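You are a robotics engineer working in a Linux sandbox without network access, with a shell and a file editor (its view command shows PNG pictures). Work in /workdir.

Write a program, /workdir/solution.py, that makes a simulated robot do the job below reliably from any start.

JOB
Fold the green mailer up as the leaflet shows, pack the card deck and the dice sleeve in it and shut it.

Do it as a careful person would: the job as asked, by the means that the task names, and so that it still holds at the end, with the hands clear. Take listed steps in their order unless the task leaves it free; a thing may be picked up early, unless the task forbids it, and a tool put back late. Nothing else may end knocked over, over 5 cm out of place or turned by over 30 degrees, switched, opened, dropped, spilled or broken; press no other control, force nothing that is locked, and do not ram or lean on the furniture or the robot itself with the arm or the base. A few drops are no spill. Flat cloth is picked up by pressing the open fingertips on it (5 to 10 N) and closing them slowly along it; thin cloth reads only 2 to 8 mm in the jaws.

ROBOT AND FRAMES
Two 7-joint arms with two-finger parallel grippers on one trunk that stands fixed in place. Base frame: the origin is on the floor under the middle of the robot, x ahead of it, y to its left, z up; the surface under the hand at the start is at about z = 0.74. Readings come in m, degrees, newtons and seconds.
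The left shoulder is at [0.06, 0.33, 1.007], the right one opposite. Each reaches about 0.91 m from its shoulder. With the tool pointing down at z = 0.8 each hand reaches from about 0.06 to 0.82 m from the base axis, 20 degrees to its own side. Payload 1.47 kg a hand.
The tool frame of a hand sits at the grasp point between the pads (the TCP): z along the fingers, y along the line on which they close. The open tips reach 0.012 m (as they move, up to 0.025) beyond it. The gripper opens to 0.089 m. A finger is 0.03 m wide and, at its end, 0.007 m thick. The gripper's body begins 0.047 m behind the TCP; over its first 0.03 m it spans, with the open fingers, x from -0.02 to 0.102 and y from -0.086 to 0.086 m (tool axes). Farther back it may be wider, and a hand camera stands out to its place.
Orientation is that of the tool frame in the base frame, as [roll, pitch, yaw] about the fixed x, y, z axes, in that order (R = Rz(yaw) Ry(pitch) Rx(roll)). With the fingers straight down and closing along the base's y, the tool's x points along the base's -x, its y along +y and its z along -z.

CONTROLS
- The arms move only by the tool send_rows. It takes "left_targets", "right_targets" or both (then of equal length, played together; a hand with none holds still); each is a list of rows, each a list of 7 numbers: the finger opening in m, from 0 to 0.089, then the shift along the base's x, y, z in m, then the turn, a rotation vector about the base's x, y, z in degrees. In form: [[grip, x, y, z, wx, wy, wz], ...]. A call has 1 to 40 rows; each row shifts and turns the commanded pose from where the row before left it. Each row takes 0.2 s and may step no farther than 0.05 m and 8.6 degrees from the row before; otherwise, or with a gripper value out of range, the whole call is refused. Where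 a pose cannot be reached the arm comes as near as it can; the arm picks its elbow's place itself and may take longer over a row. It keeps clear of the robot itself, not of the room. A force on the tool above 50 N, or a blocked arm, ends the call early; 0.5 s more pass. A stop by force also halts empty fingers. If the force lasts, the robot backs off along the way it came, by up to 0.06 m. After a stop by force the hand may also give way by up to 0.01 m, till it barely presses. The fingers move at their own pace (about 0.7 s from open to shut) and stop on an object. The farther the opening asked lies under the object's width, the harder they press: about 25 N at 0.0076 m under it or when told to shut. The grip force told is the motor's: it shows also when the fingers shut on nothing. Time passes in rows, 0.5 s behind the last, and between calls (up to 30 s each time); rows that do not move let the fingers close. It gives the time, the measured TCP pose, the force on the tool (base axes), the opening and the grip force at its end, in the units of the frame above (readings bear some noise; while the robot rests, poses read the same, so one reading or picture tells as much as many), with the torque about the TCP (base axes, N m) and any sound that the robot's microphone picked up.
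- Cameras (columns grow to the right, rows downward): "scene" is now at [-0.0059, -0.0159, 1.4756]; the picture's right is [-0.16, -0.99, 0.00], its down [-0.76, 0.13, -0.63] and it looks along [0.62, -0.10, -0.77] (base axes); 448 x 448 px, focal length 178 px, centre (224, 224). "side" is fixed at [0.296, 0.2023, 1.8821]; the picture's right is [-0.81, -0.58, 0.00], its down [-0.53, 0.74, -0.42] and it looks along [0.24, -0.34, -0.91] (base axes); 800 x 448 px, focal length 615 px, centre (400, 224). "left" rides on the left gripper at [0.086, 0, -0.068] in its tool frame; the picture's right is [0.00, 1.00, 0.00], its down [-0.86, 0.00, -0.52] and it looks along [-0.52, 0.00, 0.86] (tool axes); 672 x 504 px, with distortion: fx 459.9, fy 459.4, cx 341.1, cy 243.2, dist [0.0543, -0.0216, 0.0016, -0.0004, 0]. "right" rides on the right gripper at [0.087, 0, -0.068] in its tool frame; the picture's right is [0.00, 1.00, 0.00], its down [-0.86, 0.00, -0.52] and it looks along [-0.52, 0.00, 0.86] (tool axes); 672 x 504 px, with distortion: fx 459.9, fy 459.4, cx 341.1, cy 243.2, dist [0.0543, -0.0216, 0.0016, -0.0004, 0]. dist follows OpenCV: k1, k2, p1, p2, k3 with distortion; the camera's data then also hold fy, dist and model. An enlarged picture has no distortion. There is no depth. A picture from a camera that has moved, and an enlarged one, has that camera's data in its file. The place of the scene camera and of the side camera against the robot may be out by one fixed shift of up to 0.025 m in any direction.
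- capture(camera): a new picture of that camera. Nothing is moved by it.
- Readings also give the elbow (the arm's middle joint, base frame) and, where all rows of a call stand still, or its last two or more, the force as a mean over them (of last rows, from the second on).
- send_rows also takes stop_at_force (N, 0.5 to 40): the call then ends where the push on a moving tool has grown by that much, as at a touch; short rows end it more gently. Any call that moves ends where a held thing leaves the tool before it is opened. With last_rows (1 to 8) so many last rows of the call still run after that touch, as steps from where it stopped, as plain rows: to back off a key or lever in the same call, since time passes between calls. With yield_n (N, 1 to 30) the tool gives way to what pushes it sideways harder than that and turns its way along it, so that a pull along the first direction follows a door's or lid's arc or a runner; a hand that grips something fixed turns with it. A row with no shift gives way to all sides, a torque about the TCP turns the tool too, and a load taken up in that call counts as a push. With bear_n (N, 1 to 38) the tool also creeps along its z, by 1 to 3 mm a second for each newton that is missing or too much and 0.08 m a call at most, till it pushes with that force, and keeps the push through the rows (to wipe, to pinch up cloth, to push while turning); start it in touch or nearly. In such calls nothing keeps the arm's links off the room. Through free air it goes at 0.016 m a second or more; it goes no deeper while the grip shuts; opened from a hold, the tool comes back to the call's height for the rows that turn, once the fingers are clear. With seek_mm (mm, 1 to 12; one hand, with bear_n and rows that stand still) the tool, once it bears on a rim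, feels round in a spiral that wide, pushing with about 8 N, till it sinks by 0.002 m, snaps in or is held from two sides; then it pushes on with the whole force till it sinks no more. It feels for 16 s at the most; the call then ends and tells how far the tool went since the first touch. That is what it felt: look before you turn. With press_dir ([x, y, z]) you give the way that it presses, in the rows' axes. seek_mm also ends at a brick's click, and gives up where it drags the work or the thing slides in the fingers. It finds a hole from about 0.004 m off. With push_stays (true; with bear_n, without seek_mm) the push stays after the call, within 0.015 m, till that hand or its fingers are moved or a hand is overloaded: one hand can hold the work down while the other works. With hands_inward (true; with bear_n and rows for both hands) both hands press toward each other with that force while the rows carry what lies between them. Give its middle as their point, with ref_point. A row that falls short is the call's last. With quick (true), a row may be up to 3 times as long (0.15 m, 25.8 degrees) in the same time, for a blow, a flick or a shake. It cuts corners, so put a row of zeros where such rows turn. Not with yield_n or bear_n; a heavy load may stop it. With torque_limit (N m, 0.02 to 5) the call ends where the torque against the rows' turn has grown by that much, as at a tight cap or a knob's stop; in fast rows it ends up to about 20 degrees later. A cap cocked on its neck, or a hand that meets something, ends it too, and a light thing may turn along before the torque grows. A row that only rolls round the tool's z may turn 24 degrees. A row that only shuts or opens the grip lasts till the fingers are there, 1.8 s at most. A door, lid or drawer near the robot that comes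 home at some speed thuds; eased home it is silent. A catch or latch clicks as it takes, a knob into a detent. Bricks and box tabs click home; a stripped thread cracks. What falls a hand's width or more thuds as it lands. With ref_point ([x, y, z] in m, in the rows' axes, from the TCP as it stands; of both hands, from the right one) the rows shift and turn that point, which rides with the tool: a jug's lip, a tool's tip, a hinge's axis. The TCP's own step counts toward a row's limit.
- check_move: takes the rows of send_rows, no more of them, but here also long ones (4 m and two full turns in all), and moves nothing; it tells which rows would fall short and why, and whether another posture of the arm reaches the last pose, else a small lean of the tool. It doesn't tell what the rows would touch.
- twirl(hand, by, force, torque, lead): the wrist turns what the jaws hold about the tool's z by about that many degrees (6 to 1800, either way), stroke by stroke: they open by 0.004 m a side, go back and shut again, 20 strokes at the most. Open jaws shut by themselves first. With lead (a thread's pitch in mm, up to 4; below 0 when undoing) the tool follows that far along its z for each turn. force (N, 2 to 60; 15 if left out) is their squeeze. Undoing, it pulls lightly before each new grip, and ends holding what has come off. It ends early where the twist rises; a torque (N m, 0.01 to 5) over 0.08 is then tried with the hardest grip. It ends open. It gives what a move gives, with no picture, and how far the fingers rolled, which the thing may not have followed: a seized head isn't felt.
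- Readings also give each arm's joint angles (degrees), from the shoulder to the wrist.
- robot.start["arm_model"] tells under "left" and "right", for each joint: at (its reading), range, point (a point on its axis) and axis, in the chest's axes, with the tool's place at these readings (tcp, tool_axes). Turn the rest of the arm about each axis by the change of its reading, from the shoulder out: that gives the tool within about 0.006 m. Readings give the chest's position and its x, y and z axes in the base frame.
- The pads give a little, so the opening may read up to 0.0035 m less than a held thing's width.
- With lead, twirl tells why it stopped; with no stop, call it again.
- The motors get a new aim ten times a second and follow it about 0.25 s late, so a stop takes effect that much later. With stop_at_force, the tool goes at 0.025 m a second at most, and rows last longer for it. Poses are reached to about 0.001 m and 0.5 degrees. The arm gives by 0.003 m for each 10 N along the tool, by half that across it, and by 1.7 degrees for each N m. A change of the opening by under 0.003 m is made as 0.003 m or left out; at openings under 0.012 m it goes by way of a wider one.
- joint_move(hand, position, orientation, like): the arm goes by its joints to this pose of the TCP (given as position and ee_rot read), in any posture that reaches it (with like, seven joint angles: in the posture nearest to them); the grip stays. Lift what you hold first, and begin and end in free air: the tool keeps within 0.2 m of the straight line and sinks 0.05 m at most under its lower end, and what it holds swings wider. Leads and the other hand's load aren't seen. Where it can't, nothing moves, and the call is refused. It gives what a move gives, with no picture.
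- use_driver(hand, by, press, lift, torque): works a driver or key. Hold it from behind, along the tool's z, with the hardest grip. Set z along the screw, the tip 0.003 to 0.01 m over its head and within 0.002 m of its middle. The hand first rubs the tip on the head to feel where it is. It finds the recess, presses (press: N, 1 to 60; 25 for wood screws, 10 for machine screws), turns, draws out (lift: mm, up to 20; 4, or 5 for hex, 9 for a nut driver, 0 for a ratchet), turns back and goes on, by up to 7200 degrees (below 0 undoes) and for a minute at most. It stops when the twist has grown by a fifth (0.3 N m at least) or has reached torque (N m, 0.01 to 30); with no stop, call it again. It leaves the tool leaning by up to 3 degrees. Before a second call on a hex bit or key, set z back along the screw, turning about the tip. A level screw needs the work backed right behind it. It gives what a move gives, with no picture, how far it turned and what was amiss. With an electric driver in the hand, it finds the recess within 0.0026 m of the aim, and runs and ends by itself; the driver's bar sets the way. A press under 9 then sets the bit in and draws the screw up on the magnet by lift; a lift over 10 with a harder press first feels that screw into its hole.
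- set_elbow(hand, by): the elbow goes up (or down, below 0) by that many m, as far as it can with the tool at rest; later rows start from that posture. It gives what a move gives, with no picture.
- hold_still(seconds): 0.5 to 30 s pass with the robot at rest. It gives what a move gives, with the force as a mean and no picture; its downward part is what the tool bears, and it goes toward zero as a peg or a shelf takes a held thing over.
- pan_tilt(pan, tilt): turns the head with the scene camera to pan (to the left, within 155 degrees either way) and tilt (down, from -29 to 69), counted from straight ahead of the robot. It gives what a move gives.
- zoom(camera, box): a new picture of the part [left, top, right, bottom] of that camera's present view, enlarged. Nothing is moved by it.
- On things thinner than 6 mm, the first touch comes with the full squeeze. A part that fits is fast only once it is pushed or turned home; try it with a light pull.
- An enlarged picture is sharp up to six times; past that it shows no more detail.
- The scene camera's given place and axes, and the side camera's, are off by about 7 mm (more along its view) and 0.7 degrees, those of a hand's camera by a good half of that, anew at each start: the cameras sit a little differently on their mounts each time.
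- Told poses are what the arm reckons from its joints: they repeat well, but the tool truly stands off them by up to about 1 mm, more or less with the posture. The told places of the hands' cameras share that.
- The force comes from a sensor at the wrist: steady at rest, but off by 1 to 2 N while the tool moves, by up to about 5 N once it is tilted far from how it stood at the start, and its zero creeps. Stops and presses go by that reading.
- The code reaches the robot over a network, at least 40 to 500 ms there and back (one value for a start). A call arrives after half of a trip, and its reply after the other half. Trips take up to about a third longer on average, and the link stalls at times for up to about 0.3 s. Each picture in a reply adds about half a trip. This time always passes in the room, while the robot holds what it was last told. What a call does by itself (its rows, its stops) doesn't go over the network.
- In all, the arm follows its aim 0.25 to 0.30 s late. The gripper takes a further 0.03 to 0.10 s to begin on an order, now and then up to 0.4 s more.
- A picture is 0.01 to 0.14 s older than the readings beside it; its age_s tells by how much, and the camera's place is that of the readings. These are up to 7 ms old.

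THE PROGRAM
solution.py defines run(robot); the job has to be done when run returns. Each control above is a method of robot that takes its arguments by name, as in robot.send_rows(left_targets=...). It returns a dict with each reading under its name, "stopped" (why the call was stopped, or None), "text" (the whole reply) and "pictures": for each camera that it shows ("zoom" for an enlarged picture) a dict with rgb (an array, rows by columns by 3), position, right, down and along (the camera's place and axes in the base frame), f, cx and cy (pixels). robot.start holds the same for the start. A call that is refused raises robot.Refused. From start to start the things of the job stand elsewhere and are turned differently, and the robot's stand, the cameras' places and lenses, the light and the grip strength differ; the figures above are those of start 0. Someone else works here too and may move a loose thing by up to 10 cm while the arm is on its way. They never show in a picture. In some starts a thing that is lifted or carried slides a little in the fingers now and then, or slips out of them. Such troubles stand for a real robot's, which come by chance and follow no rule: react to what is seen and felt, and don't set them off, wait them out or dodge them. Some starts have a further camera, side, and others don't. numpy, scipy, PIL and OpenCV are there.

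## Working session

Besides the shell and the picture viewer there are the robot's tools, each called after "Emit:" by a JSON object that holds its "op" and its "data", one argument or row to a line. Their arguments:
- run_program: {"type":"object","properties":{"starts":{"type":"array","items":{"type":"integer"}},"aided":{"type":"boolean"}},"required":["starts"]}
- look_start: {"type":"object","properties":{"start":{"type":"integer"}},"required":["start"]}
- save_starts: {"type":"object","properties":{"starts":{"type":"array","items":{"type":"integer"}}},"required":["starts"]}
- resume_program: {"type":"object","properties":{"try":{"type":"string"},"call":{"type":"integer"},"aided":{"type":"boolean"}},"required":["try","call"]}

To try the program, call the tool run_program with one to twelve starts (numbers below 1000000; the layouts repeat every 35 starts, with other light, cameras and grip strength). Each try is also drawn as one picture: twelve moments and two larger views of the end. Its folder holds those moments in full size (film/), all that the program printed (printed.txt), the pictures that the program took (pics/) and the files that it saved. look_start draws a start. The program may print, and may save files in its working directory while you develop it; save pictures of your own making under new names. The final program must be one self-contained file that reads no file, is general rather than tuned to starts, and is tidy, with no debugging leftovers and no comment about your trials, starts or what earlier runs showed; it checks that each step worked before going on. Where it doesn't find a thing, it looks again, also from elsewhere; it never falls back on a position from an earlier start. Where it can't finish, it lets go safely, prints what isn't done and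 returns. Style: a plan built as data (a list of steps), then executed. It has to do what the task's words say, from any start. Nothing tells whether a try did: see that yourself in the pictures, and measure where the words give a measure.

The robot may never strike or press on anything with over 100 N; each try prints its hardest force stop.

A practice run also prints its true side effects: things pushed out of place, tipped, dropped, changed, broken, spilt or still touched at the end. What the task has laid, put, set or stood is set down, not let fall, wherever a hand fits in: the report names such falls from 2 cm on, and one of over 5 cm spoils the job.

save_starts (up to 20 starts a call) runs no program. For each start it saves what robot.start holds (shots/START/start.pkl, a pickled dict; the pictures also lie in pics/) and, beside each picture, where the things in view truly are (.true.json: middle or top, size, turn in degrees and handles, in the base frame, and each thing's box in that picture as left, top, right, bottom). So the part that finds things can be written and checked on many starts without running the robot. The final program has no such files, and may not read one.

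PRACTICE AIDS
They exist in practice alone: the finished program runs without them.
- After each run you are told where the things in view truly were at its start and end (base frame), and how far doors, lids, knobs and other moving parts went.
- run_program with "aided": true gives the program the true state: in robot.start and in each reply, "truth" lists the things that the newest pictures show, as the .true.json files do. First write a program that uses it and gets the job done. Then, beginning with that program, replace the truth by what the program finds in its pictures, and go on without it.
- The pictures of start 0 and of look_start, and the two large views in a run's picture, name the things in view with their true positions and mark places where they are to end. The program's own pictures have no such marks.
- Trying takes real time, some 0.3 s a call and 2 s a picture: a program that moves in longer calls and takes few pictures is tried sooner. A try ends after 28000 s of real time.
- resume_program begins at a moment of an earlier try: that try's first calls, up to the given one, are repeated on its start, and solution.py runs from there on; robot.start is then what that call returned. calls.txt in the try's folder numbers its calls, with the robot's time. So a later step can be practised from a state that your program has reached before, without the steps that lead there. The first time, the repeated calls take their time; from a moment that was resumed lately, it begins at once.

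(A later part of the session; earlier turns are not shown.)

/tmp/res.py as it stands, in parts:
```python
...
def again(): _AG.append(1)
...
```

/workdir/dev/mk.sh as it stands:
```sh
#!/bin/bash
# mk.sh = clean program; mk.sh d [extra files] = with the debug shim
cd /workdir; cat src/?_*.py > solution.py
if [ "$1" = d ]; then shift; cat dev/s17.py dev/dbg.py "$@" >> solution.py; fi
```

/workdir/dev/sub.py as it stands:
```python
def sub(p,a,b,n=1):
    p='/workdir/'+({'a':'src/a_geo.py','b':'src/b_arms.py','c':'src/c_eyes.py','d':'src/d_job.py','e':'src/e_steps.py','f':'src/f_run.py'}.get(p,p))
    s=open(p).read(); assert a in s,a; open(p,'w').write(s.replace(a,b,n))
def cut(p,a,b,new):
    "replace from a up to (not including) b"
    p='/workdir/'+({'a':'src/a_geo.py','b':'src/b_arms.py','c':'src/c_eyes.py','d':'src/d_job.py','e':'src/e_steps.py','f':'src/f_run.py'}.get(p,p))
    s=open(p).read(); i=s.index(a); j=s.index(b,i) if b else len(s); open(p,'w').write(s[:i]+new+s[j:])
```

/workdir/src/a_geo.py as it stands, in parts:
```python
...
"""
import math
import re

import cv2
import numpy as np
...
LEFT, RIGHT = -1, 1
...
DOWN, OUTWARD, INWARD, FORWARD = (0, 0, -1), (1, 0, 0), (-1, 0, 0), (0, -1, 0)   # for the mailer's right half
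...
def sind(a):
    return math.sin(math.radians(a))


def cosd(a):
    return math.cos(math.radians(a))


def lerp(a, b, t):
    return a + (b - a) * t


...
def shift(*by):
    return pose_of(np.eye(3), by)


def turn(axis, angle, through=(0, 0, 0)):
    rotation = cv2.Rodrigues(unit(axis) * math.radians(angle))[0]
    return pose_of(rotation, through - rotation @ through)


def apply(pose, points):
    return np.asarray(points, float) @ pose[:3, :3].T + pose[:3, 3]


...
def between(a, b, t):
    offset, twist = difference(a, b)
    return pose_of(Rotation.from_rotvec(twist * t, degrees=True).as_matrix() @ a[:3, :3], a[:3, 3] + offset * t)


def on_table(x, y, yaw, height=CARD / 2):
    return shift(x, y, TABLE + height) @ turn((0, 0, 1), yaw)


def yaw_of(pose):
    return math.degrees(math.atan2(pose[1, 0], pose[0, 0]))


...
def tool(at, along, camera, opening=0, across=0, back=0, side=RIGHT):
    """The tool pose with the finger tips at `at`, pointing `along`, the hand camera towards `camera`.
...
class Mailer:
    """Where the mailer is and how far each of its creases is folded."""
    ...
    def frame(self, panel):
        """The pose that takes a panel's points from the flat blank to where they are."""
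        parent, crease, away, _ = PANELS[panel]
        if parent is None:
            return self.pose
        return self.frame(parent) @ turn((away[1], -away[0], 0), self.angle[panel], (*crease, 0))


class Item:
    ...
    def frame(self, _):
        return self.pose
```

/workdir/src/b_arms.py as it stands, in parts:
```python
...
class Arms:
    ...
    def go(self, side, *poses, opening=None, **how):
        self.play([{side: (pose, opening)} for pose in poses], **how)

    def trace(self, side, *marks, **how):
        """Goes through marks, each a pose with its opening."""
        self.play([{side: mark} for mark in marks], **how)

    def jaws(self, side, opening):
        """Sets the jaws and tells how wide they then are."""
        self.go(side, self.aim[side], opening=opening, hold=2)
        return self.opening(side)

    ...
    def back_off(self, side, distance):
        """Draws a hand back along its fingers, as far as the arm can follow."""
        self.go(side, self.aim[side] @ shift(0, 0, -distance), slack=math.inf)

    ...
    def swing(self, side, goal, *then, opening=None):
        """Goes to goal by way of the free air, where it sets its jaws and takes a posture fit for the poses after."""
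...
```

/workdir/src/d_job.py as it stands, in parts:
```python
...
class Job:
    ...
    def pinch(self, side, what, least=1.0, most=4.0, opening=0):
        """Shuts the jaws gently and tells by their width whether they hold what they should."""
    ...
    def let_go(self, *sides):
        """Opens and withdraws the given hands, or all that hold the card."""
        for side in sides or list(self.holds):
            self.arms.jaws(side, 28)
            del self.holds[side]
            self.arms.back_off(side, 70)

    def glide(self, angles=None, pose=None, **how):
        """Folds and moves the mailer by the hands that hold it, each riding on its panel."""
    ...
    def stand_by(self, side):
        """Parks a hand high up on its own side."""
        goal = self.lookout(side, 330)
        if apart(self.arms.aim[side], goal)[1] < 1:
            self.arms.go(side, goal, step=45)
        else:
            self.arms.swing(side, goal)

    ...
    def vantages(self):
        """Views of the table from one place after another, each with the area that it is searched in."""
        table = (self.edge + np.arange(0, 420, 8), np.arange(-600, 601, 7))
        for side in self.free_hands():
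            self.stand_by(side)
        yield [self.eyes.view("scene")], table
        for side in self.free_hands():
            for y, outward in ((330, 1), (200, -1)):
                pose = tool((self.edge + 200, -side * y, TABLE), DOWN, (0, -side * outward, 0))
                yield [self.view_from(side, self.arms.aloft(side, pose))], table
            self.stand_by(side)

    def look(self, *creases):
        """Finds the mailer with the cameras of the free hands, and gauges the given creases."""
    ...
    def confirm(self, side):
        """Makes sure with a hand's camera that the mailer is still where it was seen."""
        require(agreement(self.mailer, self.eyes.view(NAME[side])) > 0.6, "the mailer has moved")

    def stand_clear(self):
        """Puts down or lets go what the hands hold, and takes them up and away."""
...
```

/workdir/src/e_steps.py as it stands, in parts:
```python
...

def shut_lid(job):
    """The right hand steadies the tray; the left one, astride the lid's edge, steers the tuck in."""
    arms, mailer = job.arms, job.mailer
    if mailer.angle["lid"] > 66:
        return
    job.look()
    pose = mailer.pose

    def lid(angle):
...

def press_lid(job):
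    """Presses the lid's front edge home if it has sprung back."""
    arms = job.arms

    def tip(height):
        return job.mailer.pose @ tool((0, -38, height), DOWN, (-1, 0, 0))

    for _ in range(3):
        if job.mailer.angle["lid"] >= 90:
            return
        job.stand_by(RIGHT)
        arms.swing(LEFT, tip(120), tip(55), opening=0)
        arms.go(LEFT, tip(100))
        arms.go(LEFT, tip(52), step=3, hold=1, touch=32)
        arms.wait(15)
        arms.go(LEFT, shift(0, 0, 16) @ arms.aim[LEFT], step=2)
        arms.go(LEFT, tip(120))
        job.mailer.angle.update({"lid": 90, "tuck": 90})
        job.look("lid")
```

Emit:
{"op": "resume_program", "data": {
  "try": "074_start217",
  "call": 519,
  "aided": true
}}

```text
start 217: the program ran to its end; ended at 1046 s after 35 calls; force stops 0; side effects: none; picture: runs/075_start217/film.png
truly, at the start (base frame, m): green mailer middle [0.58, 0.007, 0.741], turned -33.0 degrees; card deck middle [0.424, 0.299, 0.749], turned -15.0 degrees; green mailer inside top [0.583, 0.01, 0.742], turned -33.0 degrees; dice sleeve middle [0.576, -0.261, 0.751], turned -136.0 degrees; green mailer left inner wall middle [0.423, 0.109, 0.741], turned to 0.0 degrees (shut 90.0, open 0.0); green mailer left wall top middle [0.45, 0.091, 0.741], turned to 0.0 degrees (shut 90.0, open 0.0); green mailer left back ear middle [0.532, 0.137, 0.741], turned to 0.0 degrees (shut 90.0, open 0.0); green mailer left outer wall middle [0.478, 0.073, 0.741], turned to -0.0 degrees (shut 90.0, open 0.0); green mailer front wall middle [0.535, -0.064, 0.741], turned to 0.0 degrees (shut 90.0, open 0.0); green mailer left lid wing middle [0.584, 0.206, 0.741], turned to 0.0 degrees (shut 90.0, open 0.0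); green mailer left front ear middle [0.441, -0.002, 0.741], turned to -0.0 degrees (shut 90.0, open 0.0); green mailer right front ear middle [0.629, -0.124, 0.741], turned to -0.0 degrees (shut 90.0, open 0.0); green mailer back wall middle [0.626, 0.078, 0.741], turned to -0.0 degrees (shut 90.0, open 0.0); green mailer lid middle [0.672, 0.147, 0.741], turned to -0.0 degrees (shut 90.0, open 0.0); green mailer right outer wall middle [0.683, -0.06, 0.741], turned to -0.0 degrees (shut 90.0, open 0.0); green mailer tuck flap middle [0.715, 0.215, 0.741], turned to -0.0 degrees (shut 90.0, open 0.0)
truly, at the end (base frame, m): green mailer middle [0.516, 0.006, 0.741], turned -92.0 degrees; card deck middle [0.518, 0.005, 0.751], turned -92.0 degrees; green mailer inside top [0.52, 0.006, 0.742], turned -92.0 degrees; dice sleeve middle [0.502, 0.005, 0.772], turned -93.0 degrees; green mailer left wall top middle [0.52, 0.095, 0.803], turned to 88.6 degrees (shut 90.0, open 0.0); green mailer right wall top middle [0.512, -0.083, 0.803], turned to 88.0 degrees (shut 90.0, open 0.0); green mailer left outer wall middle [0.52, 0.097, 0.772], turned to 89.6 degrees (shut 90.0, open 0.0); green mailer right outer wall middle [0.512, -0.085, 0.772], turned to 89.6 degrees (shut 90.0, open 0.0); green mailer left inner wall middle [0.52, 0.092, 0.773], turned to 91.4 degrees (shut 90.0, open 0.0); green mailer left front ear middle [0.489, 0.096, 0.771], turned to 89.5 degrees (shut 90.0, open 0.0); green mailer right inner wall middle [0.512, -0.08, 0.773], turned to 92.1 degrees (shut 90.0, open 0.0); green mailer left lid wing middle [0.519, 0.085, 0.778], turned to 98.4 degrees (shut 90.0, open 0.0); green mailer right back ear middle [0.542, -0.084, 0.77], turned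 to 89.5 degrees (shut 90.0, open 0.0); green mailer right lid wing middle [0.513, -0.071, 0.778], turned to 103.2 degrees (shut 90.0, open 0.0); green mailer left back ear middle [0.549, 0.093, 0.77], turned to 89.5 degrees (shut 90.0, open 0.0); green mailer right front ear middle [0.482, -0.081, 0.771], turned to 89.5 degrees (shut 90.0, open 0.0)
truly, parts that move: green mailer left inner wall turns from 90 (shut) to 0 (open) degrees: 0 at the start, 0 to 97.3 on the way, 91.4 at the end; green mailer left wall top turns from 90 (shut) to 0 (open) degrees: 0 at the start, 0 to 103.3 on the way, 88.6 at the end; green mailer left back ear turns from 90 (shut) to 0 (open) degrees: 0 at the start, -1.2 to 157.5 on the way, 89.5 at the end; green mailer left outer wall turns from 90 (shut) to 0 (open) degrees: -0 at the start, -0 to 90.4 on the way, 89.6 at the end; green mailer front wall turns from 90 (shut) to 0 (open) degrees: 0 at the start, 0 to 145.7 on the way, 89.4 at the end; green mailer left lid wing turns from 90 (shut) to 0 (open) degrees: 0 at the start, 0 to 172 on the way, 98.4 at the end; green mailer left front ear turns from 90 (shut) to 0 (open) degrees: -0 at the start, -9.7 to 167.4 on the way, 89.5 at the end; green mailer right front ear turns from 90 (shut) to 0 (open) degrees: -0 at the start, -9.7 to 165.6 on the way, 89.5 at the end
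```

```bash
cd /workdir
cat > /tmp/ed.py <<'EOF'
from sub import *
sub('a','import math\nimport re\n','import math\nimport re\nfrom contextlib import contextmanager\n')
sub('d','''            self.stand_by(side)
        self.sighted = None''','''            self.stand_by(side)
        self.mailer.pose = on_table(*self.mailer.pose[:2, 3], yaw_of(self.mailer.pose))
        self.sighted = None''')
cut('e','def shut_lid(job):','def press_lid(job):','''@contextmanager
def steadied(job):
    """Keeps the tray still for a while, with the right hand's finger tips on the right wall's ridge."""
    arms, pose, camera = job.arms, job.mailer.pose, np.array([cosd(18), 0, -sind(18)])

    def weight(height):
        return pose @ tool((87.5, -10, height) + 15.5 * camera, (-sind(18), 0, -cosd(18)), camera, 50)

    arms.swing(RIGHT, weight(120), weight(58), opening=50)
    job.confirm(LEFT)
    arms.go(RIGHT, weight(70), step=15)
    arms.go(RIGHT, weight(58), step=3, hold=1)
    yield
    arms.go(RIGHT, weight(66), step=2)
    arms.back_off(RIGHT, 80)


def reopen_lid(job):
    """Takes a tuck that has missed the tray by its side, and bends the lid back until it stands open again."""
    arms, mailer = job.arms, job.mailer
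    job.look("lid", "tuck")
    stages = [{"lid": -32}, {"lid": 0, "tuck": 80}]

    def grip(u, stage=()):
        state = Mailer(mailer.pose, {**mailer.angle, **dict(stage)})
        return state.frame("tuck") @ tool((u, 259, 0), INWARD, (0, 1, 0), side=LEFT)

    with steadied(job):
        arms.swing(LEFT, grip(110), *(grip(55, stage) for stage in stages), opening=16)
        arms.go(LEFT, grip(55), step=10, hold=1)
        job.pinch(LEFT, "tuck")
        for stage in stages:
            job.glide(stage, hold=20)
        job.let_go()


def shut_lid(job):
    """The left hand, astride the lid's edge, steers the tuck into the steadied tray."""
    arms, mailer = job.arms, job.mailer
    if mailer.angle["lid"] > 66:
        return
    if mailer.angle["lid"] > 25:
        reopen_lid(job)
    job.look()
    pose = mailer.pose

    def lid(angle):
        return pose @ turn((1, 0, 0), angle, (0, 53.5, 62))

    def astride(angle, corner=60):
        """One finger behind the lid and one on the tuck, which they keep bent in to `corner` degrees."""
        lean = lerp(8, 56, angle / 70)
        depth = 28 * cosd(corner - lean)
        opening = 28 * sind(corner - lean) + depth * sind(lean) / cosd(lean) + 2
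        at = (-10, 54.5, 166 - depth / cosd(lean))
        return lid(angle) @ tool(at, (0, -sind(lean), -cosd(lean)), (-1, 0, 0), opening, opening / 2), opening

    def presser(angle):
        """The rear finger on the middle of the lid, the front one clear of the tuck."""
        at = apply(np.linalg.inv(pose) @ lid(angle), (-10, 54.5, 117))
        return pose @ tool(at, DOWN, (-1, 0, 0), 72, 36)

    angles = np.linspace(max(mailer.angle["lid"], 0), 70, 21)
    first, opening = astride(angles[0])
    with steadied(job):
        arms.swing(LEFT, first @ shift(0, 0, -50), first, astride(70)[0], presser(90), opening=opening + 16)
        arms.go(LEFT, first @ shift(0, 0, -25))
        arms.go(LEFT, first, step=5)
        arms.jaws(LEFT, opening)
        arms.trace(LEFT, *(astride(a) for a in angles[1:]), hold=2)
        arms.trace(LEFT, (between(arms.aim[LEFT], presser(70), 0.5), 59), (presser(70), 72), hold=1)
        arms.go(LEFT, *(presser(a) for a in (78, 85, 90, 95)), step=3, hold=50)
        mailer.angle.update({"lid": 90, "tuck": 90})
    arms.go(LEFT, shift(0, 0, 10) @ arms.aim[LEFT], step=2)
    arms.back_off(LEFT, 50)


''')
EOF
dev/py /tmp/ed.py; awk 'length>120' src/*.py
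cat > /tmp/xc.py <<'EOF'
_sl0=shut_lid
def shut_lid(job):
    job.mailer.angle.update(lid=57,tuck=57); _sl0(job)
EOF
dev/mk.sh d /tmp/xc.py; PAN=1 python3 dev/dry.py 330 474,-71,-90 520,300,20 520,-300,20 | grep -E 'shut_lid|reopen|!!|not' | cut -c1-160 | tail -20
```

```text
  !! margin -17 [-9, -5, 0, 139, 84, 96, 111] swing:397<reopen_lid<shut_lid<shut_lid:1719
glide:709<reopen_lid<shut_lid<shut_lid:1719 l:J7lim=-17
glide:709<reopen_lid<shut_lid<shut_lid:1719 l:J7lim=-12
shut_lid<shut_lid:1719 l:ink/tu=-1 l:knu/tu=-1 l:out/tu=-1 l:bod/tu=-0 l:ouu/tu=-1
shut_lid<shut_lid:1719 l:bod/tu=-1 l:ouu/tu=-1 l:out/tu=-1 l:ouu/li=1 l:out/li=0 l:ink/tu=2
shut_lid<shut_lid:1719 l:ouu/li=1 l:out/li=1 l:bod/tu=-1 l:ink/tu=2 l:ouu/tu=-1 l:out/tu=1
```

```bash
cd /workdir; wc -l src/*.py; ls dev
```

```text
  225 src/a_geo.py
  180 src/b_arms.py
  257 src/c_eyes.py
  154 src/d_job.py
  700 src/e_steps.py
   61 src/f_run.py
 1577 total
core.py
crops.py
dbg.py
dry.py
e1.py
ends.py
final_v1.py
final_v2.py
final_v3.py
geo.py
grid.py
last.sh
lib0.py
many.sh
mk.sh
mres.py
opt_ear.py
pic.py
py
replay.py
res.sh
s17.py
sheet.py
st.py
sub.py
tv.py
vis.py
vw.py
x_again.py
x_dice.py
x_drop.py
x_watch.py
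```

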